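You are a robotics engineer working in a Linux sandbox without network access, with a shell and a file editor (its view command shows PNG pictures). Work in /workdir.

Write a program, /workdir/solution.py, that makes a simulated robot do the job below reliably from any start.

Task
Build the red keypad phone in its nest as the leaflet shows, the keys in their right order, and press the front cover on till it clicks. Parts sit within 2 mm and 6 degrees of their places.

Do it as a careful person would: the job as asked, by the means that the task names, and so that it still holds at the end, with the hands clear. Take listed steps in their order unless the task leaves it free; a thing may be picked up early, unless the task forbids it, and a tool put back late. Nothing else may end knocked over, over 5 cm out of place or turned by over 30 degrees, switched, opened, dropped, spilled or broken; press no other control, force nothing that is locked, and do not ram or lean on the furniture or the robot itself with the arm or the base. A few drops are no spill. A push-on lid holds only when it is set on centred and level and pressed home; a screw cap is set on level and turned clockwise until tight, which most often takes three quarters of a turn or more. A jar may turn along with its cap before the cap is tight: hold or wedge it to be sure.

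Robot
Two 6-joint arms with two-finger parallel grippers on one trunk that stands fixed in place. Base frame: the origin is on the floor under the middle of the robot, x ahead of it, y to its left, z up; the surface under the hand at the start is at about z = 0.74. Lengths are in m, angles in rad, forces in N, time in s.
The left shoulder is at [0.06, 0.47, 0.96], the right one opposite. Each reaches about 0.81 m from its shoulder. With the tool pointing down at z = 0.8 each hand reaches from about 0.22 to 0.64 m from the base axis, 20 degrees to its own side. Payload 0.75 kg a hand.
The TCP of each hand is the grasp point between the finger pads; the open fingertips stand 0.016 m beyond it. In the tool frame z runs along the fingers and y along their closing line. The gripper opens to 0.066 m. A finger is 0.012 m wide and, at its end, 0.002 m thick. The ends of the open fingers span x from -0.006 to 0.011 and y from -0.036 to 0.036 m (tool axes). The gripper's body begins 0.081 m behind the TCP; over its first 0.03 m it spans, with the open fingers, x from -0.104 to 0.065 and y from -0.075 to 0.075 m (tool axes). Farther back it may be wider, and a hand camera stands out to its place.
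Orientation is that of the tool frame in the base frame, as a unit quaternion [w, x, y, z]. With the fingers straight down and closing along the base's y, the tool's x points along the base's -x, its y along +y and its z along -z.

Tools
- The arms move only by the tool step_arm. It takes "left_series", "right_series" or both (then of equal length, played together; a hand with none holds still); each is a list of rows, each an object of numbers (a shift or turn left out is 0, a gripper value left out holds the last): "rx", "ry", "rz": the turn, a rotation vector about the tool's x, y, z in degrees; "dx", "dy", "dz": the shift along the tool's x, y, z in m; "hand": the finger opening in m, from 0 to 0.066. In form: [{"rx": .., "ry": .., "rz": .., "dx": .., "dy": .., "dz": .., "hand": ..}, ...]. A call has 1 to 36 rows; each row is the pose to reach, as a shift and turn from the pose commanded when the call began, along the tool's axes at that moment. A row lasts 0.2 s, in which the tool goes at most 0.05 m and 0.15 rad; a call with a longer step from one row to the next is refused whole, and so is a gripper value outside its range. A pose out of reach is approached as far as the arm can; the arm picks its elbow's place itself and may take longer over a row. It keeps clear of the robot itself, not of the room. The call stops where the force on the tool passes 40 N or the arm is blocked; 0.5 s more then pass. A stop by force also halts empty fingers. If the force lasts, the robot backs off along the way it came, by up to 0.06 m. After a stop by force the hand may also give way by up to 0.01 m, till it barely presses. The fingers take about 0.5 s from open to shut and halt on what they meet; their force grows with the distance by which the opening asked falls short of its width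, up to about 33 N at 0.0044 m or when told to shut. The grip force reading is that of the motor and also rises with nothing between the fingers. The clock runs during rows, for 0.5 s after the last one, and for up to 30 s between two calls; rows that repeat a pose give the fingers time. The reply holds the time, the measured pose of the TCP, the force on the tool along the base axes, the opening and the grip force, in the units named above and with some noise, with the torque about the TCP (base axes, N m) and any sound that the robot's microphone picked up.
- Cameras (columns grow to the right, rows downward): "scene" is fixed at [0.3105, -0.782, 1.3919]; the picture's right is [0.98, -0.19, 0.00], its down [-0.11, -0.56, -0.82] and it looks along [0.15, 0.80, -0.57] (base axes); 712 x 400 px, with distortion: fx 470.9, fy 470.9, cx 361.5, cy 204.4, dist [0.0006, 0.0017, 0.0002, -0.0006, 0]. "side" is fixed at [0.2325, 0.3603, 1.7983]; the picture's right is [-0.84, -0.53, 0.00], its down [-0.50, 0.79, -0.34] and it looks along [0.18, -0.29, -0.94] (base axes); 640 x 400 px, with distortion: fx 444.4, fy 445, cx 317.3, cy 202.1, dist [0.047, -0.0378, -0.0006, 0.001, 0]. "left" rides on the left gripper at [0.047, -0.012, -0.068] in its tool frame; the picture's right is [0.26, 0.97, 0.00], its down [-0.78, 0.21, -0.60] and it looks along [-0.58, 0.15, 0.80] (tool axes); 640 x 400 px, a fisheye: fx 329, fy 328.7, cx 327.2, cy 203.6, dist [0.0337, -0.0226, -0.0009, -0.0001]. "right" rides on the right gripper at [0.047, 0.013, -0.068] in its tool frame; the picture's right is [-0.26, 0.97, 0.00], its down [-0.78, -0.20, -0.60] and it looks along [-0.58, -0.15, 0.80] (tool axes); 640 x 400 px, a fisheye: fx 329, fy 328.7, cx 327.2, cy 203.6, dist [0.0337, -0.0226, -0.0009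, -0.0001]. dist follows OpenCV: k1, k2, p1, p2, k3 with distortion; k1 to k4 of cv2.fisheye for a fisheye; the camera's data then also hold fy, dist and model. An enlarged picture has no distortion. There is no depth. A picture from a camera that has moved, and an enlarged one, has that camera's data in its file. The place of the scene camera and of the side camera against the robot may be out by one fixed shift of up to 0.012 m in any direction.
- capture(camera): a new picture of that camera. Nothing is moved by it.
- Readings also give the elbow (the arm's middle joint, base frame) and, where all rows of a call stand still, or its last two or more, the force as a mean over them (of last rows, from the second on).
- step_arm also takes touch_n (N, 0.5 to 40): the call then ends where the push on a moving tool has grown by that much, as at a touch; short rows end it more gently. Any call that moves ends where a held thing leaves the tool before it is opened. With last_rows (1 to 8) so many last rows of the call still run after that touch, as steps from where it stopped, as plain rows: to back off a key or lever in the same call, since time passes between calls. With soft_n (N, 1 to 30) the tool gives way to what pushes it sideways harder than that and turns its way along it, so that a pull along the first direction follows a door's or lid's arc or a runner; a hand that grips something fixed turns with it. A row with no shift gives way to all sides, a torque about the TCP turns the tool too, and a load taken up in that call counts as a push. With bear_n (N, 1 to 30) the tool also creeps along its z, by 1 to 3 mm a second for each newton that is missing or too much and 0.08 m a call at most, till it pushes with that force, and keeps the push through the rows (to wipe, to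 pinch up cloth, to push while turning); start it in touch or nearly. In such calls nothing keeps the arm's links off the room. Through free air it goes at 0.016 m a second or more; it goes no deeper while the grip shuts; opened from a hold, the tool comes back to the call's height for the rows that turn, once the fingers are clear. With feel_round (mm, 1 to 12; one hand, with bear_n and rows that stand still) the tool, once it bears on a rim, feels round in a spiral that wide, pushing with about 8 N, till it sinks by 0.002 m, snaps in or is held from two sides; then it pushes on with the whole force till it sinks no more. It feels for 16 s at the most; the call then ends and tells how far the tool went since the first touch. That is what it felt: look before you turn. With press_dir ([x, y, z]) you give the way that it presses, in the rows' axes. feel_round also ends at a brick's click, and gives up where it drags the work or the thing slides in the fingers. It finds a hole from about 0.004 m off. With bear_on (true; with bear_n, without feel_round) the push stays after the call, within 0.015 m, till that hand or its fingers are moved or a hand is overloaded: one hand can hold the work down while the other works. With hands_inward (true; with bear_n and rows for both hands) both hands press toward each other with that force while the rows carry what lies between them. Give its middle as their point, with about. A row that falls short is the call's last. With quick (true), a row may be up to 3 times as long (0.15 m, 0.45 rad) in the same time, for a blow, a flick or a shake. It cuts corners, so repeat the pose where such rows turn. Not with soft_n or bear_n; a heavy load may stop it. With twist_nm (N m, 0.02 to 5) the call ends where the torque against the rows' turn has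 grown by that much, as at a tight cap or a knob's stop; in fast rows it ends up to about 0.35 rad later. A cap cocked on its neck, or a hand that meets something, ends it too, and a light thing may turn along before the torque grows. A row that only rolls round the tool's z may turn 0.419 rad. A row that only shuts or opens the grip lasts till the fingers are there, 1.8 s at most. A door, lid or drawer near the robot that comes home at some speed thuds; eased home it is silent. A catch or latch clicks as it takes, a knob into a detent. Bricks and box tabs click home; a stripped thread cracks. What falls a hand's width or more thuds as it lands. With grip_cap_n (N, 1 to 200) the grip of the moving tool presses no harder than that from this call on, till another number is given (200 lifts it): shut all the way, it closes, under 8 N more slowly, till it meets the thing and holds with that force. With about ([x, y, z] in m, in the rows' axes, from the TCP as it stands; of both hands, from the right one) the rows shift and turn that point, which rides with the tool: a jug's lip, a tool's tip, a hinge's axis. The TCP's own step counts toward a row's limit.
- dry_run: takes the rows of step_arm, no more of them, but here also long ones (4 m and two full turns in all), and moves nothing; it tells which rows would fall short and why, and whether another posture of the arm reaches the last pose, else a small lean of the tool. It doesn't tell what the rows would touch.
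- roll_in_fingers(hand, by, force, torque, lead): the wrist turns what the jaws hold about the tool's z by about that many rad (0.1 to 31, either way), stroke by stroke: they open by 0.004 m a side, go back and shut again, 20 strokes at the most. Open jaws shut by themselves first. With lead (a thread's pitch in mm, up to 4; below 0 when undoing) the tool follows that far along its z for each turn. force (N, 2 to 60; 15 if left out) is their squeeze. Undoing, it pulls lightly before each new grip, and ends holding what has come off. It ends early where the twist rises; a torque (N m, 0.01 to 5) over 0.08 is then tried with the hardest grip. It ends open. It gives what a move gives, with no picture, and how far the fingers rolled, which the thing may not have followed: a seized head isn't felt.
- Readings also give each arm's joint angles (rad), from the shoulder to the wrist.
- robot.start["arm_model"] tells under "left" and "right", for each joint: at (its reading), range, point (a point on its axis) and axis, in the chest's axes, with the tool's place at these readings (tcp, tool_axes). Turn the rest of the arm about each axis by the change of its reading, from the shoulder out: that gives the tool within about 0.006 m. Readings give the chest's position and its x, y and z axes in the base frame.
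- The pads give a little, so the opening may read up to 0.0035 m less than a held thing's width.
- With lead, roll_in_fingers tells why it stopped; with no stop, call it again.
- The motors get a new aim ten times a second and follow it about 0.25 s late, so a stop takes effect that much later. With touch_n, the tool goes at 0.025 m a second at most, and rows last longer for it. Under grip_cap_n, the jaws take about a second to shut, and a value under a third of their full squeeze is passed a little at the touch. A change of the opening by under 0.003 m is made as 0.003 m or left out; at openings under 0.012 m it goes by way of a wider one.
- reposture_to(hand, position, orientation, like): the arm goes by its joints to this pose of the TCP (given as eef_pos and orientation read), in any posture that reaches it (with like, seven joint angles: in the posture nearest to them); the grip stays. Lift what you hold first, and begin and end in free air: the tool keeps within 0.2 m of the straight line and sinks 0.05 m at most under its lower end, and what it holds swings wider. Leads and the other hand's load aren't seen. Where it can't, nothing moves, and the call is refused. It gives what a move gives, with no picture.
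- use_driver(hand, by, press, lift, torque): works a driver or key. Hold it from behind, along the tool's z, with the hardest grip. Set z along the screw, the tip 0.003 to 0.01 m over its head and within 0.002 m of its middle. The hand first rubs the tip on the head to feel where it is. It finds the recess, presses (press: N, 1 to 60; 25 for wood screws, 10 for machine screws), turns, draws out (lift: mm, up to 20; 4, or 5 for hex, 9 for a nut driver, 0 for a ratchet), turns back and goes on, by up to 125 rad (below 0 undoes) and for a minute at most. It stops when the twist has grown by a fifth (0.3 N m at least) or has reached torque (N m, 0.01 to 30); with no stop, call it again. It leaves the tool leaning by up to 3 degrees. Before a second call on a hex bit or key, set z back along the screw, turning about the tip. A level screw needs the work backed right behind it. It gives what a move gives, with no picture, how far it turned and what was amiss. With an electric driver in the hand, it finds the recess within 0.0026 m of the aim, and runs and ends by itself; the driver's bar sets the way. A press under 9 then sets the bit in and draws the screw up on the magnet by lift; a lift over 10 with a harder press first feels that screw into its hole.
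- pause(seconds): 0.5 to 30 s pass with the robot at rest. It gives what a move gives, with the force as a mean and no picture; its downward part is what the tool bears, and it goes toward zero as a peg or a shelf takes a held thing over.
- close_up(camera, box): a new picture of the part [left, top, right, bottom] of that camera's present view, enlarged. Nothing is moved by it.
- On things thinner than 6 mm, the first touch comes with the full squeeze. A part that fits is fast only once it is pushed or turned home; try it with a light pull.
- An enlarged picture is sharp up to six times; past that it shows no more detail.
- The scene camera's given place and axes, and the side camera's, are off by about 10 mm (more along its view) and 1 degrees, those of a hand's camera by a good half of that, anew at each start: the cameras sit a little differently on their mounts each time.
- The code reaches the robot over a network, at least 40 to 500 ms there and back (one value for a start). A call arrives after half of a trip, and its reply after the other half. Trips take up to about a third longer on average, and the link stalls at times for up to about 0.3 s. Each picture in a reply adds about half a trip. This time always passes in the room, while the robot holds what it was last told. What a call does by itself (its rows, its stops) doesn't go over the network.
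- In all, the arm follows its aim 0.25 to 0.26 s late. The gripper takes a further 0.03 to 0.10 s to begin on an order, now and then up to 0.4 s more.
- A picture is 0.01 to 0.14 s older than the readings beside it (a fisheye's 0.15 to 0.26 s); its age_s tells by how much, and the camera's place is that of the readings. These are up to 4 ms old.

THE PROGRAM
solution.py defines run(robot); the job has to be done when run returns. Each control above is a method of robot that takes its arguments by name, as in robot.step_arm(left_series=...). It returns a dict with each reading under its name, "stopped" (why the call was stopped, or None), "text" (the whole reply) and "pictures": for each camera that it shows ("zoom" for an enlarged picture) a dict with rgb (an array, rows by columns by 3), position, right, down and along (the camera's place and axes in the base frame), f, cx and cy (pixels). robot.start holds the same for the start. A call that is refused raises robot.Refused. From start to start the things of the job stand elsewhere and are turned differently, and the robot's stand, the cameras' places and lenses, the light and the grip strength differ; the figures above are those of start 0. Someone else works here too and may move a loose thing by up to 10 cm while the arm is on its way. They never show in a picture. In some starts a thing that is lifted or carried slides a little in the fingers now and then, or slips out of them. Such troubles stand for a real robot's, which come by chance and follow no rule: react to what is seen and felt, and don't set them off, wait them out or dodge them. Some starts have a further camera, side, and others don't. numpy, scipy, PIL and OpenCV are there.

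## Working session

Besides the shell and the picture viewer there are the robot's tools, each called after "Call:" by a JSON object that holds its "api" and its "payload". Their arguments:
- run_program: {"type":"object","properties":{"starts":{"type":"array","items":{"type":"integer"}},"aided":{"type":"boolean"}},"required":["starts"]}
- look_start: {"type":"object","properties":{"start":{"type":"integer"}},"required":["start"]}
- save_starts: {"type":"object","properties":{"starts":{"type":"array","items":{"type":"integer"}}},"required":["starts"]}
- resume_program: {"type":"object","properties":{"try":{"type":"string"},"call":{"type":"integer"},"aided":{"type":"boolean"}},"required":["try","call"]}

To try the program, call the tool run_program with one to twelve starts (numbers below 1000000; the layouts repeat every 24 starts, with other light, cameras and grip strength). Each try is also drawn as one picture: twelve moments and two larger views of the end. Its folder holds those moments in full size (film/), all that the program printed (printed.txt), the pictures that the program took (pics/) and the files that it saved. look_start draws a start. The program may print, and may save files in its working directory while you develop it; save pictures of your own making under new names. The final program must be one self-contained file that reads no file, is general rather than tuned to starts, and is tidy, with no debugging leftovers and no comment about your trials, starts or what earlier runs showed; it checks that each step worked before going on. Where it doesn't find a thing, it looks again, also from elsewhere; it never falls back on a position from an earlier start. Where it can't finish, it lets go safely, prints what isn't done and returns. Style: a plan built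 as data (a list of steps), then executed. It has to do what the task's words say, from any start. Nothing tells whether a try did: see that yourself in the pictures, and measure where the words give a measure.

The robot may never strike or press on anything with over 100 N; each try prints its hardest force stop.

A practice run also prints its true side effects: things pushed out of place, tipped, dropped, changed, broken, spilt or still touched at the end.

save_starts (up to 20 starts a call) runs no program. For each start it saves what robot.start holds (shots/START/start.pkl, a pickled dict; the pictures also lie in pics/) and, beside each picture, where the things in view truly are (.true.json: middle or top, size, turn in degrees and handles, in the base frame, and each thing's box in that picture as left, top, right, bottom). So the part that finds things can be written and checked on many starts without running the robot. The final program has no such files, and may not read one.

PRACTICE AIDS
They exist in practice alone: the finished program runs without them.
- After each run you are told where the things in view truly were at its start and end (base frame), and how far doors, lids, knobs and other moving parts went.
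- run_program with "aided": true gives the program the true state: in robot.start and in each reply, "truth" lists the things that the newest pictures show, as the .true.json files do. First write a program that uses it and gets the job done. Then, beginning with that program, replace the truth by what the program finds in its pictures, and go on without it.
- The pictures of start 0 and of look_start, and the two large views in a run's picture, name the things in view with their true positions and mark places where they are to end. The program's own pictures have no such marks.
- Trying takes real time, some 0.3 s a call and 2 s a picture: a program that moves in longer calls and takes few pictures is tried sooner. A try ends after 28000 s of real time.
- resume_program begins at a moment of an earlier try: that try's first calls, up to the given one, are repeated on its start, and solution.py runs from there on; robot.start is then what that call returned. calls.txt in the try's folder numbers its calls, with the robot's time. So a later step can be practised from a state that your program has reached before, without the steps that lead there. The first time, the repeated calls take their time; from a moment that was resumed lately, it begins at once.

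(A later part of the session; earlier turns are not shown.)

```bash
cd /workdir; cat src/7_job.py
```

```text
# ---------------------------------------------------------------- the plan

@dataclass
class Seat:
    """Put a part on its support, at this place in the support's frame, between guides this tall.

    It is let go with this gap over them, and only when it is this near along its own x and y. All in mm.
    """
    part: str
    support: str
    at: tuple
    guide: float
    near: tuple = (0.5, 0.5)
    gap: float = 1.0


@dataclass
class Press:
    """Press a seated part home at these points (mm, in its frame)."""
    part: str
    points: tuple


KEY_ROW = {"guide": 2.4, "near": (0.55, 0.3), "gap": 1.6}
PLAN = [
    Seat("back shell", "nest", (0, 0, NEST_TOP + 1.45), 3.0, (1.1, 1.0)),
    Seat("motor", "back shell", (14.5, 34, SHELL_FLOOR), 2.7),
    Seat("speaker", "back shell", (-10.5, 34, SHELL_FLOOR), 2.7),
    Seat("battery", "back shell", (0, -18, SHELL_FLOOR), 2.7, (0.6, 0.6)),
    Seat("board", "back shell", (0, 0, BOARD_SEAT), 4.9, (0.7, 0.6)),
    Seat("earpiece", "board", (0, 52.4, BOARD_TOP), 2.0, (0.45, 0.45)),
    Seat("display", "board", (0, 27, BOARD_TOP), 2.0),
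    Seat("key frame", "board", (0, -27, BOARD_TOP), 3.7, (0.6, 0.6)),
    Seat("call row", "key frame", (0, 25, 0), **KEY_ROW),
    Seat("row 123", "key frame", (0, 14, 0), **KEY_ROW),
    Seat("row 456", "key frame", (0, 3, 0), **KEY_ROW),
    Seat("row 789", "key frame", (0, -8, 0), **KEY_ROW),
    Seat("row *0#", "key frame", (0, -19, 0), **KEY_ROW),
    Seat("front cover", "back shell", (0, 0, SHELL_RIM + 0.9), 1.7, (0.7, 0.6)),
    Press("front cover", ((0, 9.5), (0, 49), (0, -57)))]
SEATS = {step.part: step for step in PLAN if isinstance(step, Seat)}


def place_in_nest(name):
    return np.zeros(3) if name == "nest" else place_in_nest(SEATS[name].support) + SEATS[name].at


@functools.cache
def phone_of(*names):
    """The nest with these parts in their seats, as one shape."""
    return assembled([(NEST, np.zeros(3))] + [(SHAPES[name], place_in_nest(name)) for name in names])


# ---------------------------------------------------------------- the workplace

TABLE_HEIGHT = 0.74
OVERVIEWS = ((0.45, 0.1, 25), (0.45, 0.1, 55), (0.48, 0.22, 25), (0.42, 0.02, 35))
NEST_VIEWS = (((0, 0, 1), 2.2), ((-0.7, 0, 1), -0.8), ((0, 0.7, 1), 0.7), ((-0.5, 0.5, 1), -2.4),
              ((-0.6, -0.3, 1), 0.8), ((0.3, 0.5, 1), 2.4), ((-0.9, 0.2, 1), 2.6))
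WORK_AREA = (np.array([0.24, -0.44]), np.array([0.76, 0.55]))
SURVEY_SLANTS = ((0, 0, 1), (-0.4, 0.3, 1), (-0.3, -0.4, 1))
PHONE_DOUBT = spread(1.5 * MM, 0.5 * DEG)
SEATED_DOUBT = spread(0.7 * MM, 2 * DEG)
SUPPORT_DOUBT = spread(np.array([0.7, 0.7, 0.3]) * MM, np.array([0.3, 0.3, 0.8]) * DEG)


def side_for(point):
    return "left" if point[1] > -0.02 else "right"


def corner_gap(shape, first, second):
    """How far the corners of a shape in one pose are from those in another, sideways and upward."""
    gaps = carry(second, shape.corners) - carry(first, shape.corners)
    return np.array([np.linalg.norm(gaps[:, :2], axis=1).max(), np.abs(gaps[:, 2]).max()])


def overlapping(first, second):
    """Whether of two (shape, pose) pairs one has its middle within the other's outline."""
    return any((np.abs((inverse(place) @ other)[:2, 3]) < shape.size[:2] / 2).all()
               for (shape, place), (_, other) in ((first, second), (second, first)))


class Workplace:
    """The arms, the table, the nest and the parts, as far as they have been measured."""

    def __init__(self, robot):
        self.table = Table(TABLE_HEIGHT)
        self.arms = {side: Arm(robot, side, self.table) for side in ("right", "left")}
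        self.calibration = Calibration(list(self.arms.values()))
        self.nest = self.active = None
        self.seated, self.pressed, self.loose, self.overviews = [], [], {}, []
        self.blamed = {name: [] for name in SEATS}
        self.unseen = {}
        self.surveys = self.misses = 0

    def use(self, side):
        """The arm on this side, with the other one out of its way."""
        if self.active != side:
            self.arms["left" if side == "right" else "right"].park()
            self.active = side
        return self.arms[side]

    @property
    def phone(self):
        return phone_of(*self.seated)

    def seat_of(self, name):
        return self.nest @ pose(None, place_in_nest(name) * MM)

    def is_in_seat(self, name, seen, lenience=1.0):
        shape = SHAPES[name]
        tolerance = np.array([2 * MM, np.clip(0.62 * SEATS[name].guide, 1.25, 2) * MM + 0.008 * shape.radius])
        seat = self.seat_of(name)
        return (corner_gap(shape, seat, squared_up(name, seen, seat).pose) < lenience * tolerance).all()

    def note_seated(self, name):
        self.seated.append(name)
        self.remember(name, [])

    def unseat(self, name):
        self.seated.remove(name)
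        self.remember(name, [Estimate(self.seat_of(name), SEATED_DOUBT)])

    def shift_in(self, picture, name, place):
        """The frame that moves the known phone, and above all a part's support, onto that in a picture.

        The part itself is at this place, where it hides some of the phone.
        """
        view, support = copy.copy(picture), SEATS[name].support
        view.hiding = [(SHAPES[name], place), *picture.hiding]
        seen = fit(view, self.phone, Estimate(self.nest, PHONE_DOUBT), camera_doubt=NO_DOUBT)
        shift = seen.pose @ inverse(self.nest) if seen.score > 0.4 else np.eye(4)
        if support not in self.seated:
            return shift
        number = self.seated.index(support)
        view.hiding += [(SHAPES[later], shift @ self.seat_of(later)) for later in self.seated[number + 1:]]
        seen = fit(view, SHAPES[support], Estimate(shift @ self.seat_of(support), SUPPORT_DOUBT),
                   [(phone_of(*self.seated[:number]), shift @ self.nest)], NO_DOUBT)
        return seen.pose @ inverse(self.seat_of(support)) if seen.score > 0.45 else shift

    def review(self, pictures, newest):
        """Take back the uncovered parts that two pictures no longer show in their seats."""
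        things = [(SHAPES[name], self.seat_of(name)) for name in self.seated] + [newest]
        for number, name in enumerate(list(self.seated)):
            if not any(overlapping(things[number], later) for later in things[number + 1:]):
                guess = Estimate(self.seat_of(name), SEATED_DOUBT)
                behind = [(phone_of(*(other for other in self.seated if other != name)), self.nest), newest]
                sightings = [fit(picture, SHAPES[name], guess, behind) for picture in pictures]
                sure = max(conviction(picture, name, seen) for picture, seen in zip(pictures, sightings))
                if sure <= 0 or not self.is_in_seat(name, fused(*sightings), 1.25):
                    self.unseat(name)

    def loose_things(self, but=None):
        return [(SHAPES[name], places[0].pose) for name, places in self.loose.items() if places and name != but]

    def remember(self, name, places):
        self.loose[name] = places
        self.table.furnish(self.loose_things())

    def sight_nest(self, arm, picture, known):
        guesses = [Estimate(self.calibration.nest, spread(0.004, 2 * DEG))] if known else []
        for attempt in range(2):
            seen = max((recognise(picture, {"nest": NEST}, guess)[1] for guess in guesses),
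                       key=lambda estimate: estimate.score, default=None)
            if seen and seen.score > 0.5 and (seen.pose[:3, 1] @ self.calibration.nest[:3, 1] > 0.9
                                              or not self.calibration.has_nest):
                if not self.calibration.has_nest:
                    self.calibration.guess_nest(seen.pose, TABLE_HEIGHT)
                self.calibration.add(arm, picture, seen, of_nest=True)
                return True
            guesses = search(picture, NEST, "top", TABLE_HEIGHT)
        return False

    def calibrate(self, side):
        arm, sign = self.use(side), 1 if side == "left" else -1
        fingers_seen = nest_seen = False
        for number, (x, y, lean) in enumerate(OVERVIEWS):
            if number >= 2 and fingers_seen and nest_seen:
                break
            arm.go(joints_at(side, tool_pose([x, y * sign, TABLE_HEIGHT + 0.24], np.pi, lean * DEG)), WIDE_OPEN)
            fingers_seen = fingers_seen or self.calibration.add_fingers(arm)
            picture = arm.photo()
            nest_seen |= self.sight_nest(arm, picture, nest_seen)
            self.overviews.append(picture)
        if not (fingers_seen and nest_seen):
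            raise Trouble("the %s camera does not find the nest and its own fingers" % side)
        self.table.redraw(self.overviews)
        self.table.find_leaflet(self.calibration.nest)
        sights = 0
        for (x, y, z), spin in NEST_VIEWS:
            picture = arm.look(self.calibration.nest[:3, 3], 0.19, 0.1, (x, y * sign, z), spin * sign)
            sights += self.sight_nest(arm, picture, True)
        if sights < 4:
            raise Trouble("the %s arm could not be calibrated" % side)
        self.nest = self.calibration.nest
        self.table.height = self.nest[2, 3]

    def survey(self):
        """Picture all of the work area that is not known to be bare, and find the loose parts in it."""
        table, pictures = self.table, []
        slant = SURVEY_SLANTS[self.surveys % len(SURVEY_SLANTS)]
        spots = np.mgrid[tuple(slice(low, high, 0.008) for low, high in zip(*WORK_AREA))].reshape(2, -1).T
        spots = np.column_stack([spots, np.full(len(spots), table.height)])
        spots = spots[table.terrain(~widened(table.nest | (table.leaflet > 0), 0.012)).at(spots)]
        if self.surveys:
            table.bare[:] = False
        while len(spots := spots[~table.terrain(table.bare).at(spots)]):
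            first = spots[np.argmax(spots[:, 1] * (1 if self.active == "left" or not pictures else -1))]
            near = np.linalg.norm(spots - first, axis=1) < 0.11
            aim = spots[near].mean(axis=0)
            pictures.append(self.use(side_for(aim)).look(aim, 0.22, 0.125, slant))
            shown = table.terrain(~widened(~table.note(pictures[-1]), 0.02)).at(spots)
            spots = spots[~shown & (np.linalg.norm(spots - first, axis=1) > 0.03)]
        if not self.surveys:
            table.redraw(self.overviews + pictures)
            table.find_leaflet(self.nest)
        self.surveys += 1
        self.loose = self.find(pictures, [name for name in SEATS if name not in self.seated], {})
        table.furnish(self.loose_things())

    def find(self, pictures, names, known, phone=()):
        return {name: [squared_up(name, seen, self.seat_of(name)) for seen in places]
                for name, places in find_parts(pictures, names, known, self.table, phone).items()}

    def inspect(self, name, guess):
        """Look closely from two sides, other ones after each miss, at what lies near a guess. True if it is the part."""
        centre, radius = middle_of(name, guess), SHAPES[name].radius
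        if on_nest := self.table.terrain(self.table.nest).at(centre):
            centre, radius = (centre + carry(self.nest, UP * 0.02)) / 2, max(radius, 0.05)
        arm = self.use(side_for(centre))
        inward = unit((SHOULDER[arm.side] - centre) * (1, 1, 0))
        across = about_z(self.misses * 65 * DEG) @ np.cross(UP, inward)
        pictures = [arm.look(centre, 0.135 + 0.5 * radius, radius + 0.025, UP + 0.15 * inward + aside * across)
                    for aside in (-0.45, 0.45)]
        for picture in pictures:
            if on_nest:
                picture.move(inverse(self.shift_in(picture, name, guess.pose)))
            self.table.note(picture)
        sure, member, seen = study(pictures, name, guess.loosened(1.5 * MM, 3 * DEG), self.table.height,
                                   [(self.phone, self.nest)])
        if sure <= 0 or not rests_near(member, seen, self.table.height):
            self.misses += 1
            return False
        self.misses = 0
        if face_up(seen.pose) != "top":
            member = name
        if member not in self.seated:
            self.remember(member, [squared_up(member, seen, guess.pose)])
            if on_nest:
                self.review(pictures, (SHAPES[member], seen.pose))
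        return member == name

    def look_round(self, name, centre):
        """Where a part may be that has gone from a place."""
        arm = self.use(side_for(centre))
        pictures = [arm.look(centre + (x, y, 0), 0.22, 0.125) for x, y in ((-0.05, -0.05), (-0.05, 0.05), (0.04, 0))]
        for picture in pictures:
            self.table.note(picture)
        known = {other: places[0] for other, places in self.loose.items() if places and other != name}
        return self.find(pictures, [name], known, [(self.phone, self.nest)]).get(name, [])

    def locate(self, name):
        """A part's estimate, from a close look; it is searched for, farther and farther afield, if need be."""
        last = self.loose.get(name, [])[:1]

        def guesses():
            yield from self.loose.get(name, [])[:3]
            for seen in last:
                yield from self.look_round(name, middle_of(name, seen))[:3] + last
            for _ in SURVEY_SLANTS:
                self.survey()
                yield from self.loose.get(name, [])[:3] + self.look_round(name, self.nest[:3, 3])[:3]

        if not any(self.inspect(name, guess) for guess in guesses()):
            self.remember(name, last)
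            raise Trouble("the %s is not to be found" % name)
        return self.loose[name][0]


# ---------------------------------------------------------------- handling the parts

GRIP_FORCE = 14
HOLD_DOUBT = (1.0 * MM, 3 * DEG)
MOVES_PER_PART = 10
LOOKS = 4

# How far a part may have slid and turned in the fingers, and how much better that has to fit a picture.
SLIPS = ((0.01 * MM, 0.01 * DEG, 0.0), (0.5 * MM, 0.8 * DEG, 0.12), (1.5 * MM, 3 * DEG, 0.2), (4 * MM, 12 * DEG, 0.3))
SWINGS, SWUNG = np.array([-50, -25, 25, 50]) * DEG, (4 * MM, 12 * DEG, 0.42)
SURE_HOLD, FAIR_HOLD, UNKNOWN_HOLD = 0.5, 0.35, 0.15


class Handling:
    """Brings one part from wherever it lies into its seat."""

    def __init__(self, place, step):
        self.place, self.step, self.name, self.shape = place, step, step.part, SHAPES[step.part]
        self.arm = self.held = self.width = None
        self.lifted = False

    def photo(self, guess, least_radius=0.0):
        return self.arm.photo(middle_of(self.name, guess), max(self.shape.radius + 0.01, least_radius))

    def sight(self, guess):
        """The part near a guess, in a new picture. If it is missed twice in one place, it is taken to show too poorly."""
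        picture, behind = self.photo(guess), [(self.place.phone, self.place.nest)]

        def sureness(seen):
            return max(conviction(picture, self.name, seen), (seen.score - 0.55) / 2)

        seen = fit(picture, self.shape, guess, behind, start=guess.loosened(1 * MM, 0))
        if sureness(seen) < 0.35:
            wider = guess.loosened(4 * MM, 12 * DEG)
            other = fit(picture, self.shape, wider, behind)
            seen = other if sureness(other) > max(1.3 * sureness(seen), 0) else seen
        if sureness(seen) > 0:
            return squared_up(self.name, seen, guess.pose)
        before, self.place.unseen[self.name] = self.place.unseen.get(self.name), guess
        if before is None or np.linalg.norm(middle_of(self.name, guess) - middle_of(self.name, before)) > 2.5 * MM:
            raise Lost("the %s is not where it was" % self.name)
        return guess

    def is_holding(self):
        return self.arm.opening > max(self.width - 3 * MM, 0.5 * self.width)

    def note_hold(self, held):
        self.held, self.arm.load = held, carry(held.pose, self.shape.corners)

    def measure_hold(self, picture, holds, slips, shift=np.eye(4)):
        """Find which of these poses the part has in the tool's frame, or how it has slipped from one."""
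        if not self.is_holding():
            raise Lost("the %s is not in the fingers" % self.name)
        tool, behind = self.arm.tool, [(self.place.phone, shift @ self.place.nest)]

        def account(hold, slide, roll, handicap):
            guess = Estimate(tool @ hold, spread(slide, roll))
            start = guess.loosened(min(3 * slide, 1.5 * MM), min(3 * roll, 2 * DEG))
            seen = squared_up(self.name, fit(picture, self.shape, guess, behind, NO_DOUBT, start=start), guess.pose)
            risen = (middle_of(self.name, seen) - middle_of(self.name, guess))[2]
            turned = np.linalg.norm(difference(guess.pose, seen.pose)[3:])
            return seen.score - handicap - 0.12 * max(risen / MM - 0.5, 0) - 0.01 * turned / DEG, seen

        accounts = [account(hold, *slip) for hold in holds for slip in slips]
        if max(seen.score for _, seen in accounts) < SURE_HOLD:
            accounts += [account(turned_about(TIP, about_y(angle)) @ holds[-1], *SWUNG) for angle in SWINGS]
        self.note_hold(max(accounts, key=lambda pair: pair[0])[1].moved(inverse(tool)))

    def sight_phone(self):
        """Check the hold in a new picture, and return how far the phone seems shifted there."""
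        held = self.held.moved(self.arm.tool)
        picture = self.photo(held, 0.05)
        shift = self.place.shift_in(picture, self.name, held.pose)
        self.measure_hold(picture, [self.held.pose], SLIPS, shift)
        if self.held.score < UNKNOWN_HOLD:
            raise Trouble("the %s cannot be made out in the fingers" % self.name)
        return shift

    def reach_for(self, move, seen):
        """Bring the open fingers down beside the part; return its estimate and the tool pose aimed at."""
        arm, grasp = self.place.use(move.arm.side), move.grasp
        tool = seen.pose @ grasp.hold
        away = unit(UP - tool[:3, 1] * tool[2, 1])
        hover = arm.solve(shifted(tool, away * HOVER))
        arm.go(arm.solve(shifted(tool, UP * HOVER)) if hover is None else hover, WIDE_OPEN)
        seen = self.sight(seen.loosened(0.6 * MM, 0.4 * DEG))
        self.place.loose[self.name] = [seen]
        if corner_gap(self.shape, tool @ inverse(grasp.hold), seen.pose).max() > 5 * MM:
            raise Lost("the %s has moved" % self.name)
        tool, table = seen.pose @ grasp.hold, self.place.table.height_under(self.shape, seen.pose)
        arm.slide(shifted(tool, away * 0.01), move.opening)
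        tips = finger_points(move.opening, (0,))
        lowest = 0.0 if grasp.ledge else carry(tool, tips)[:, 2].min() - table
        if lowest < 0.9 * MM:
            short = arm.land(shifted(tool, -UP * lowest), tips, min(1.0 * MM, (move.opening - grasp.width) / 4))
        else:
            arm.settle(shifted(tool, away * 0.008), tips, np.array([1.3, 1.3, 2.8]) * MM)
            arm.slide(shifted(tool, away * 0.5 * MM))
            short = -arm.settle(tool, tips, np.array([1.0, 1.0, 0.65]) * MM)[2]
        if short > 2.8 * MM:
            raise Trouble("the fingers do not get down beside the %s" % self.name)
        return seen, tool

    def pick(self, move, seen):
        arm, grasp = self.arm, move.grasp
        seen, aimed = self.reach_for(move, seen)
        self.width = grasp.width
        arm.grip(0.0, grip_cap_n=GRIP_FORCE)
        self.width, centred = arm.opening + 0.8 * MM, carry(inverse(aimed) @ arm.tool, TIP) * (0, 1, 0)
        self.note_hold(seen.moved(shifted(inverse(arm.tool), centred)))
        if not -3.5 * MM - 0.2 * grasp.room < self.width - grasp.width < 3 * MM + grasp.room:
            raise Trouble("the fingers have missed the %s" % self.name)
        self.lifted = True
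        arm.slide(shifted(arm.tool, UP * HOVER))
        holds = [self.held.pose] + ([] if grasp.square is None else [inverse(grasp.square)])
        self.measure_hold(self.photo(self.held.moved(arm.tool)), holds, SLIPS[1:])

    def let_go(self):
        """Open the fingers a little and draw them away upward."""
        arm = self.arm
        if self.held is not None:
            self.place.loose[self.name] = [self.held.moved(arm.tool).loosened(*HOLD_DOUBT)]
        self.held, self.lifted, arm.load = None, False, np.zeros((0, 3))
        if self.width is not None:
            arm.grip(max(arm.opening, self.width) + RELEASE)
        arm.swing(TIP, 8 * MM)
        arm.slide(shifted(arm.tool, UP * HOVER))

    def grasp(self):
        return Grasp(inverse(self.held.pose), self.width)

    def carry_over(self, target):
        """Bring the held part to hover over a target."""
        joints = self.arm.solve(shifted(target @ inverse(self.held.pose), UP * HOVER))
        if joints is None:
            raise Trouble("the %s cannot be put down as it is held" % self.name)
        self.arm.go(joints)

    def put_on_table(self, planner, target):
        self.carry_over(target)
        goal = shifted(target @ inverse(self.held.pose), UP * max(-planner.finger_room(self.grasp(), target), 0))
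        self.arm.land(goal, self.arm.load, 4 * MM)
        self.arm.relax()
        self.let_go()

    def put_in_seat(self, planner, target):
        """Hold the part just over its guides, and let it slip in once pictures and readings agree that it is true."""
        arm, goal = self.arm, None
        tolerance = np.append(np.array(self.step.near) * MM, 0.9 * MM + 0.004 * self.shape.radius)
        self.carry_over(target)
        arm.slide(shifted(planner.release_over(self.grasp(), target) @ inverse(self.held.pose), UP * 6 * MM))
        for look in range(LOOKS):
            before, shift = goal, self.sight_phone()
            goal = shift @ planner.release_over(self.grasp(), target) @ inverse(self.held.pose)
            if not look:
                arm.slide(shifted(goal, UP * 1.5 * MM))
                arm.settle(goal, arm.load, 1.6 * tolerance, yaw_of(target))
                continue
            arm.settle(goal, arm.load, tolerance, yaw_of(target), steady=True)
            if (np.abs((carry(goal, arm.load) - carry(before, arm.load)) @ target[:3, :3]) < 1.2 * tolerance).all():
                break
        if (np.abs((carry(goal, arm.load) - carry(arm.tool, arm.load)) @ target[:3, :3]) > 4 * tolerance).any():
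            arm.slide(shifted(arm.tool, UP * HOVER))
            raise Trouble("the %s cannot be brought over its seat" % self.name)
        self.let_go()

    def recover(self, planner):
        """Free the hand after a trouble; what it has lifted is set down on the table."""
        arm = self.arm
        for _ in range(3 * self.lifted):
            with contextlib.suppress(Trouble):
                arm.grip(0.0)
                if self.is_holding():
                    return self.put_on_table(planner, planner.anywhere(arm, self.grasp()))
                place = arm.tool @ self.held.pose
                fallen = resting(self.shape, place[:3, :3], np.append(place[:2, 3], self.place.table.height))
                self.held.pose = inverse(arm.tool) @ fallen
            if not (self.lifted and self.is_holding()):
                break
        return self.let_go()

    def move(self, seen):
        """Make one move with the part from where it was seen: into its seat, or to a better place on the table."""
        blamed = self.place.blamed[self.name]
        if len(blamed) >= MOVES_PER_PART:
            raise Trouble("the %s could not be seated" % self.name)
        planner = Planner(self.place, self.step)
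        move = planner.best_move(seen.pose, blamed)
        self.arm = move.arm
        try:
            self.pick(move, seen)
            put = planner.move_as_held(self.arm, self.grasp(), move.to_seat and self.held.score > FAIR_HOLD)
            (self.put_in_seat if put.to_seat else self.put_on_table)(planner, put.target)
            blamed.append((move.grasp.hold, 0.7))
        except Trouble as trouble:
            blamed.append((move.grasp.hold, 0.0 if isinstance(trouble, Lost) and not self.lifted else 4.0))
            self.recover(planner)

    def advance(self):
        """Look where the part is, and unless that is its seat or another has left its own, move it."""
        place = self.place
        seated, seen = len(place.seated), place.locate(self.name)
        if place.is_in_seat(self.name, seen):
            place.note_seated(self.name)
        elif len(place.seated) == seated:
            self.move(seen)
```

```bash
cd /workdir; cat src/6_planner.py src/8_run.py
```

```text
# ---------------------------------------------------------------- planning grasps

WIDEST_GRASP = 0.057
TIP_WIDTH = 0.01
OVERLAP = 1.2 * MM
PICK_MARGINS = ((5 * MM, 0.0), (3.5 * MM, 0.6), (2.2 * MM, 1.8))
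LEANS = np.arange(-45, 46, 5) * DEG
RELEASE = 4.5 * MM
HOVER = 0.03
STAGING_NEAR = np.array([0.35, 0.02])
STAGING_COST = 5.0
TURNS_LEFT = {"top": 0, "near side": 1, "far side": 1, "foot": 2}
GAZE = unit(TIP - CAMERA_MOUNT["left"][:3, 3] * (1, 0, 1))

# Bars that can be pinched apart from a part's outline, as (middle, size) in mm.
BARS = {"front cover": (((24.9, -24), (6.2, 44)), ((-24.9, -24), (6.2, 44)), ((0, -57), (34, 9.9)))}
# Low walls by which a thin part can be lifted, as (middle, size, room beside them for a fingertip) in mm.
WALLS = {"board": (((0, 11.85), (45.9, 7.6), 1.4), ((0, 52.4), (17.9, 9.9), 3.5),
                   ((19.15, 27), (7.6, 37.9), 3.5), ((-19.15, 27), (7.6, 37.9), 3.5))}
WALL_HEIGHT = 2 * MM


@dataclass
class Grasp:
    """The tool's pose in a part's frame, the part's width between the fingers, and how poor a grasp that is.

    The fingers reach so deep down the part's sides, which are so thick. A grasp that is askew needs
    more room than its width, and may turn the part till it is held squarely. In a grasp with a ledge,
    the fingertips are set down on the part itself, that far from its walls.
    """
    hold: np.ndarray
    width: float
    cost: float = 0.0
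    depth: float = 0.0
    thick: float = 0.0
    room: float = 0.0
    square: np.ndarray = None
    ledge: float = 0.0


@dataclass
class Move:
    """A part is taken by this arm with this grasp, and put down in its seat or, for now, on the table."""
    cost: float
    arm: Arm
    grasp: Grasp
    opening: float
    target: np.ndarray
    to_seat: bool


def shallowness(depth):
    return (4 * MM / np.clip(depth, 0.3 * MM, 5 * MM)) ** 2 + 120 * max(1.6 - depth / MM, 0)


def pinches(length, width, thick, leans):
    """Ways to pinch a block across its width, in a frame on the middle of its top: the grasp and the spot pinched."""
    depths = [thick] + ([thick + 2.2 * MM] if thick < 4 * MM else []) + [
        depth for depth in np.array([2.2, 3, 3.7, 4.5, 6]) * MM if depth < thick - 0.4 * MM]
    farthest = length / 2 - 8 * MM
    steps = round(farthest / (7 * MM if width < 0.02 else 12 * MM))
    offsets = np.linspace(-farthest, farthest, 2 * steps + 1) if steps > 0 else [0.0]
    for lean, offset, depth in itertools.product(leans, offsets, depths):
        tool = tool_pose((0, 0, 0), 0, lean)
        downhill = np.array([-np.sign(tool[2, 0] + 1e-9), 0, 0])
        touching = min(TIP_WIDTH, depth / (abs(np.sin(lean)) + 1e-9))
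        corner, middle = carry(tool, [TIP + downhill * TIP_WIDTH / 2, TIP + downhill * (TIP_WIDTH - touching) / 2])
        tool[:3, 3] = offset - middle[0], 0, -depth - corner[2]
        cost = shallowness(min(depth, thick + OVERLAP)) + 1.5 * (1 - touching / TIP_WIDTH) + 3 * abs(offset) / length
        yield Grasp(tool, width, cost, depth, thick), np.array([offset, 0, -depth / 2])


def blocks_of(name, face, with_bars):
    """What can be pinched when this face is up: a frame on its top with y across it, its length, width and thickness."""
    shape = SHAPES[name]
    to_part = inverse(pose(FACES[face], -FACES[face] @ shape.middle))
    extent = np.abs(FACES[face] @ shape.size)
    blocks = [((0, 0), extent[:2])] + [np.array(bar) * MM for bar in BARS.get(name, ()) if with_bars]
    for (centre, size), yaw in itertools.product(blocks, range(0, 360, 15 if (name, face) == ("motor", "top") else 90)):
        length, width = size[::-1] if yaw % 180 == 90 else size
        if width < WIDEST_GRASP and (size is blocks[0][1] or width < length):
            yield to_part @ pose(about_z(yaw * DEG), [*centre, extent[2] / 2]), length, width, extent[2]


def wall_grasps(name):
    shape = SHAPES[name]
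    for (centre, size, ledge), back in itertools.product(WALLS.get(name, ()), (0, np.pi)):
        frame = pose(about_z(back + np.pi / 2 * (size[0] > size[1])), np.array([*centre, 0]) * MM + UP * shape.size[2])
        lever = abs(frame[:3, 3] @ frame[:3, 0])
        for grasp, _ in pinches(min(size) * MM, max(size) * MM, WALL_HEIGHT, LEANS):
            if grasp.depth == WALL_HEIGHT:
                yield replace(grasp, hold=shifted(frame, UP * WALL_HEIGHT) @ grasp.hold, ledge=ledge * MM,
                              cost=grasp.cost + 30 * lever + 2 / ledge)


@functools.cache
def square_grasps(name, face):
    return [replace(grasp, hold=frame @ grasp.hold) for frame, *block in blocks_of(name, face, False)
            for grasp, _ in pinches(*block, LEANS)] + list(wall_grasps(name))


def askew_grasps(name, face, source):
    """Grasps with the hand rolled and turned against the part: level with the table, or leaning far for reach."""
    for frame, length, width, thick in blocks_of(name, face, True):
        up = (source @ frame)[2, :3]
        pitch, bank = np.arctan2(up[0], up[2]), np.arctan2(-up[1], up[2])
        most = (64 if width < 0.015 else 41) * DEG
        twists = [(roll * DEG, skew * DEG) for roll in range(-24, 25, 8) for skew in (0, 8, 16, 24, 34, 44, 54)
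                  for skew in {skew, -skew} if abs(skew * DEG) < most - 10 * DEG]
        for leans, turns in (((-20, 0, 14, 28), [(bank, 0.0)]), ((-50, -42, 25, 34, 41), twists)):
            pinched = pinches(length, width, thick, np.array(leans) * DEG + pitch)
            for (grasp, spot), (roll, skew) in itertools.product(pinched, turns):
                across, slant = width * np.cos(roll), np.tan(abs(skew))
                room = width / np.cos(skew) - across + 0.025 * slant + thick * np.tan(abs(roll))
                sunk = pose(None, -UP * width / 2 * np.sin(abs(roll)) * (width > 0.012))
                inside = 2 * abs(spot[0]) + width * slant + min(TIP_WIDTH / np.cos(skew), 0.3 * length) < length
                if inside and across + room < WIDEST_GRASP and abs(roll) + abs(skew) < most:
                    yield Grasp(frame @ turned_about(spot, about_z(skew) @ about_x(roll)) @ sunk @ grasp.hold, across,
                                grasp.cost + 1 + (5 + 150 * width) * np.hypot(roll, skew), grasp.depth, thick, room,
                                frame @ grasp.hold)


def leans_onto(name, face):
    """How a part may lean as it is let go and still come to lie with this face up, as (cost, rotation)."""
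    extent, leans = np.abs(FACES[face] @ SHAPES[name].size), [(0.0, np.eye(3))]
    for (axis, about), sign in itertools.product(((1, about_x), (0, about_y)), (1, -1)):
        slight, tipping = min(15 * DEG, 0.01 / extent[axis]), np.arctan2(extent[axis], extent[2])
        if face == "top" or axis == 1:
            leans.append((2.1, about(sign * slight)))
        if face == "top":
            leans.append((4.2, about(2 * sign * slight)))
        if face == "top" and "foot" in faces_of(name):
            leans += [(cost, about(sign * (tipping - spare * DEG))) for cost, spare in ((9, 22), (12, 12), (16, 6))]
    return leans


class Planner:
    """Chooses how to take one part and where to put it, in the workplace as it is known now."""

    def __init__(self, place, step):
        self.place, self.step, self.name, self.shape = place, step, step.part, SHAPES[step.part]
        self.others = place.loose_things(step.part)
        self.terrains = [place.table.ground(self.others), relief_of(place.phone, place.nest)]
        self.seat = place.seat_of(step.part)
        self.rise = (step.guide + step.gap) * MM + 0.004 * self.shape.radius
        tilts = np.array([-1, -0.55, 0.55, 1]) * 1.1 * MM / self.shape.radius if self.shape.radius < 0.03 else ()
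        self.seats = [(0.0, self.seat)] + [
            (2 * abs(tilt) * self.shape.radius / MM, resting(self.shape, self.seat[:3, :3] @ about(tilt), self.seat[:3, 3]))
            for about in (about_x, about_y) for tilt in tilts]

    def gaps(self, points):
        return np.minimum(*(terrain.gaps(points) for terrain in self.terrains))

    def posture_cost(self, arm, tool):
        joints = arm.solve(tool, 0.02)
        if joints is None or arm.solve(shifted(tool, UP * HOVER)) is None:
            return np.inf
        room = self.gaps(carry(tool, PALM)).min()
        if room < 0.003:
            return np.inf
        return (20 * max(joints[1] - 1.14, 0) + 25 * max(1.1 - joints[2], 0) ** 2 + 3 * max(0.55 - joints[4], 0)
                + 0.3 * abs(joints[3]) + 3 * max(abs(joints[5]) - 2.7, 0) + 120 * max(0.018 - room, 0)
                + 3 * (1 + tool[2, 2]) + 5 * (1 + tool[2, :3] @ GAZE) ** 2)

    def pick_cost(self, arm, grasp, source):
        """What speaks against taking the part so, and how far to open the fingers for it."""
        tool, table = source @ grasp.hold, self.place.table.height
        cost = self.posture_cost(arm, tool) if abs(tool[2, 1]) < 0.6 else np.inf
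        if cost == np.inf:
            return np.inf, WIDE_OPEN
        tips, foot = carry(tool, finger_points(grasp.width))[:, 2].min(), carry(source, self.shape.corners)[:, 2].min()
        if tips < table - 1.5 * MM:
            return np.inf, WIDE_OPEN
        edges = carry(grasp.hold, TIP + np.outer((-0.5, 0.5), (0, grasp.width, 0))) * (1, 1, 0)
        ground = np.clip(carry(source, edges)[:, 2].min(), table, table + 1.5 * MM)
        depth = min(grasp.depth, grasp.thick + OVERLAP)
        cost += shallowness(min(depth, grasp.depth - max(ground - tips, 0))) - shallowness(depth)
        if foot > table + 2.5 * MM and self.shape.radius < 0.02:
            cost += 5 * max(foot + 0.5 * MM - tips, 0) / MM
        choices = []
        for margin, extra in [(grasp.ledge, 0.0)] if grasp.ledge else PICK_MARGINS:
            opening = min(round(grasp.width + grasp.room + 2 * margin, 4), WIDE_OPEN)
            points = carry(grasp.hold, finger_points(opening))
            hits = np.clip(-(self.gaps(carry(source, points)) + 0.8 * MM) / (2.5 * MM), 0, 1)
            if grasp.ledge:
                hits *= (np.abs(points[:, :2]) > self.shape.size[:2] / 2 + 2 * MM).any(axis=1)
            choices.append((cost + extra + 6 * hits.max() + 40 * hits.mean(), opening))
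        return min(choices)

    def finger_room(self, grasp, target):
        """The least gap under the fingers as they let the part go in this pose."""
        points = np.vstack([finger_points(grasp.width + extra, margin=0.6) for extra in (0.0, RELEASE)])
        return self.gaps(carry(target @ grasp.hold, points)).min()

    def put_cost(self, arm, grasp, target, good_room, least_room):
        cost = self.posture_cost(arm, target @ grasp.hold)
        room = self.finger_room(grasp, target) if cost < np.inf else 0.0
        return cost + 1.3 * max(good_room - room, 0) / MM if room >= least_room else np.inf

    def seating(self, arm, grasp, slack=0.0):
        """The cost of seating the part with this grasp, and its pose then: level, or a little tilted for reach."""
        best = np.inf, self.seat
        for extra, target in self.seats:
            if extra < best[0] - 2:
                hidden = 8 * (1 + (target @ grasp.hold)[2, :3] @ GAZE) ** 2 + 3 * (grasp.width < 8 * MM)
                cost = self.put_cost(arm, grasp, shifted(target, UP * self.rise), 2 * MM, -1 * MM - slack)
                best = min(best, (extra + hidden + cost, target), key=lambda way: way[0])
        return best

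    def release_over(self, grasp, target):
        """Where the part is let go: clear of its guides, and with the fingers clear of the phone."""
        above = shifted(target, UP * self.rise)
        return shifted(above, UP * max(0.5 * MM - self.finger_room(grasp, above), 0))

    def seatings(self):
        """The moves that seat the part, without the cost of picking it up, the cheapest first."""
        moves = []
        for arm, grasp in itertools.product(self.place.arms.values(), square_grasps(self.name, "top")):
            cost, target = self.seating(arm, grasp)
            if cost < np.inf:
                moves.append(Move(grasp.cost + cost, arm, grasp, WIDE_OPEN, target, True))
        if not moves:
            raise Trouble("no arm reaches the seat of the %s" % self.name)
        return sorted(moves, key=lambda move: move.cost)

    def stagings(self):
        """Poses on the table from which the part can go on, as (cost of the rest, pose), the cheapest first."""
        spots = self.place.table.open_spots(self.shape.radius + 0.025, STAGING_NEAR, self.others)
        options, onward = [], [move for move in self.seatings if move.grasp.depth <= move.grasp.thick][:15]
        for spot, yaw, face in itertools.product(spots, np.arange(0, 360, 30) * DEG, faces_of(self.name)):
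            if face == "top":
                target = resting(self.shape, about_z(yaw), spot)
                rest = min((move.cost + self.pick_cost(move.arm, move.grasp, target)[0] for move in onward), default=np.inf)
            else:
                rest = self.seatings[0].cost + 25 * TURNS_LEFT[face]
            rest += STAGING_COST + 40 * max(STAGING_NEAR[0] - spot[0], 0)
            options += [(rest + extra, resting(self.shape, about_z(yaw) @ lean @ FACES[face], spot))
                        for extra, lean in leans_onto(self.name, face)]
        return sorted(options, key=lambda option: option[0])

    def via_table(self, picks, best):
        """The best of a given move and those that follow one of these picks by putting the part on the table."""
        picks = sorted(picks, key=lambda pick: pick.cost)[:400]
        for rest, target in self.stagings:
            for pick in picks:
                if pick.cost + rest >= best.cost:
                    break
                if target[2, :3] @ pick.grasp.hold[:3, 2] < -0.35:
                    cost = pick.cost + rest + self.put_cost(pick.arm, pick.grasp, target, 0.0, -6 * MM)
                    if cost < best.cost:
                        best = Move(cost, pick.arm, pick.grasp, pick.opening, target, False)
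        return best

    def best_move(self, source, failed):
        """The best move from where the part lies. Grasps like the (hold, blame) pairs that failed count as worse."""
        source = shifted(source, UP * (self.place.table.height - self.place.table.height_under(self.shape, source)))

        def picked(arm, grasp):
            cost, opening = self.pick_cost(arm, grasp, source)
            for other, blame in failed if cost < np.inf else ():
                unlike = difference(grasp.hold, other) / np.repeat([0.012, 0.4], 3)
                cost += blame * np.exp(-unlike @ unlike)
            return Move(grasp.cost + cost, arm, grasp, opening, None, False)

        best = Move(np.inf, None, None, WIDE_OPEN, None, False)
        for move in self.seatings:
            if move.cost < best.cost:
                pick = picked(move.arm, move.grasp)
                cost = move.cost + pick.cost - move.grasp.cost
                if cost < best.cost:
                    best = Move(cost, move.arm, move.grasp, pick.opening, move.target, True)
        faces = [face for face in faces_of(self.name) if source[2, :3] @ FACES[face][2] > 0.4]
        arms = [arm for arm in self.place.arms.values() if np.linalg.norm((source[:3, 3] - SHOULDER[arm.side])[:2]) < 0.82]
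        for grasps_of, extra in ((square_grasps, 3), (functools.partial(askew_grasps, source=source), 9)):
            if best.cost > self.seatings[0].cost + STAGING_COST + extra:
                picks = (picked(arm, grasp) for face in faces for grasp in grasps_of(self.name, face) for arm in arms)
                best = self.via_table([pick for pick in picks if pick.cost < np.inf], best)
        if best.cost == np.inf:
            raise Trouble("no hand can take the %s where it lies" % self.name)
        return best

    def anywhere(self, arm, grasp):
        """A pose on the table for the part as it hangs in the fingers now."""
        rotation = (arm.tool @ inverse(grasp.hold))[:3, :3]
        spots = self.place.table.open_spots(self.shape.radius + 0.025, STAGING_NEAR, self.others)
        return min((resting(self.shape, about_z(yaw) @ rotation, spot) for spot in spots for yaw in np.arange(24) * 15 * DEG),
                   key=lambda target: self.posture_cost(arm, target @ grasp.hold))

    def move_as_held(self, arm, grasp, to_seat):
        """Where to put the part, given how it has come to sit in the fingers."""
        cost, target = self.seating(arm, grasp, 0.8 * MM)
        best = Move(cost if to_seat else np.inf, arm, grasp, WIDE_OPEN, target, True)
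        if best.cost == np.inf:
            best = self.via_table([Move(0.0, arm, grasp, WIDE_OPEN, None, False)], best)
        if best.cost == np.inf:
            raise Trouble("the %s cannot be put down as it is held" % self.name)
        return best


# ---------------------------------------------------------------- pressing

PRESS_FORCES = range(8, 49, 4)


def pressing_pose(place, step, spot):
    """The arm and the tool pose for pressing a spot with the lower edge of the shut fingertips, and that edge."""
    planner, ways = Planner(place, SEATS[step.part]), []
    for arm, yaw, lean in itertools.product(place.arms.values(), np.arange(0, 360, 15) * DEG, np.arange(15, 41, 5) * DEG):
        tool = tool_pose((0, 0, 0), yaw, lean)
        edge = TIP - (np.sign(tool[2, 0]) * TIP_WIDTH / 2, 0, 0)
        tool[:3, 3] = spot - carry(tool, edge)
        ways.append((planner.posture_cost(arm, tool) + planner.posture_cost(arm, shifted(tool, -UP * 0.05)), arm, tool, edge))
    cost, *way = min(ways, key=lambda way: way[0])
    if cost == np.inf:
        raise Trouble("no hand reaches the %s to press it" % step.part)
    return way


def press_at(place, step, point):
    """Press one point of a seated part harder and harder till it clicks."""
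    shape, seat = SHAPES[step.part], place.seat_of(step.part)
    spot = carry(seat, np.append(np.array(point) * MM, shape.size[2]))
    arm, tool, edge = pressing_pose(place, step, spot)
    place.use(arm.side).go(arm.solve(shifted(tool, UP * HOVER)), WIDE_OPEN)
    picture = arm.photo(spot, shape.radius)
    seen = fit(picture, shape, Estimate(seat, PHONE_DOUBT), [(place.phone, place.nest)])
    if conviction(picture, step.part, seen) <= 0:
        return
    arm.grip(0.0)
    clicks = arm.clicks
    arm.land(seen.pose @ inverse(seat) @ tool, edge[None], 0.8 * MM)
    touching = arm.joints
    with contextlib.suppress(Stopped):
        for force in PRESS_FORCES:
            arm.push(touching, edge, force)
            if arm.clicks > clicks:
                break
    arm.push(touching, edge, 0.0)
    arm.swing(edge, 8 * MM)
    arm.slide(shifted(arm.tool, UP * HOVER))


def press_home(place, step):
    """Press at one point after another till the part has clicked; if it will not, set it on anew."""
    for point in step.points:
        press_at(place, step, point)
        if any(arm.clicks for arm in place.arms.values()):
            place.pressed.append(step.part)
            return
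    place.unseat(step.part)
    Handling(place, SEATS[step.part]).move(place.locate(step.part))


# ---------------------------------------------------------------- the job

MOST_TROUBLES = 8


def is_done(place, step):
    return step.part in (place.seated if isinstance(step, Seat) else place.pressed)


def carry_out(place, step):
    if isinstance(step, Seat):
        Handling(place, step).advance()
    else:
        press_home(place, step)


def work(place):
    """Always go on with the first step that is not done: a part that has left its seat comes up again."""
    troubles = 0
    while step := next((step for step in PLAN if not is_done(place, step)), None):
        try:
            carry_out(place, step)
        except Trouble:
            troubles += 1
            if troubles > MOST_TROUBLES:
                raise


def run(robot):
    place = Workplace(robot)
    try:
        for side in place.arms:
            place.calibrate(side)
        place.survey()
        work(place)
    except Exception as trouble:
        undone = ["%s the %s" % (type(step).__name__.lower(), step.part) for step in PLAN if not is_done(place, step)]
        print("Stopped: %s. Not done: %s." % (trouble, ", ".join(undone)))
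    for arm in place.arms.values():
        with contextlib.suppress(Trouble):
            arm.park()
```

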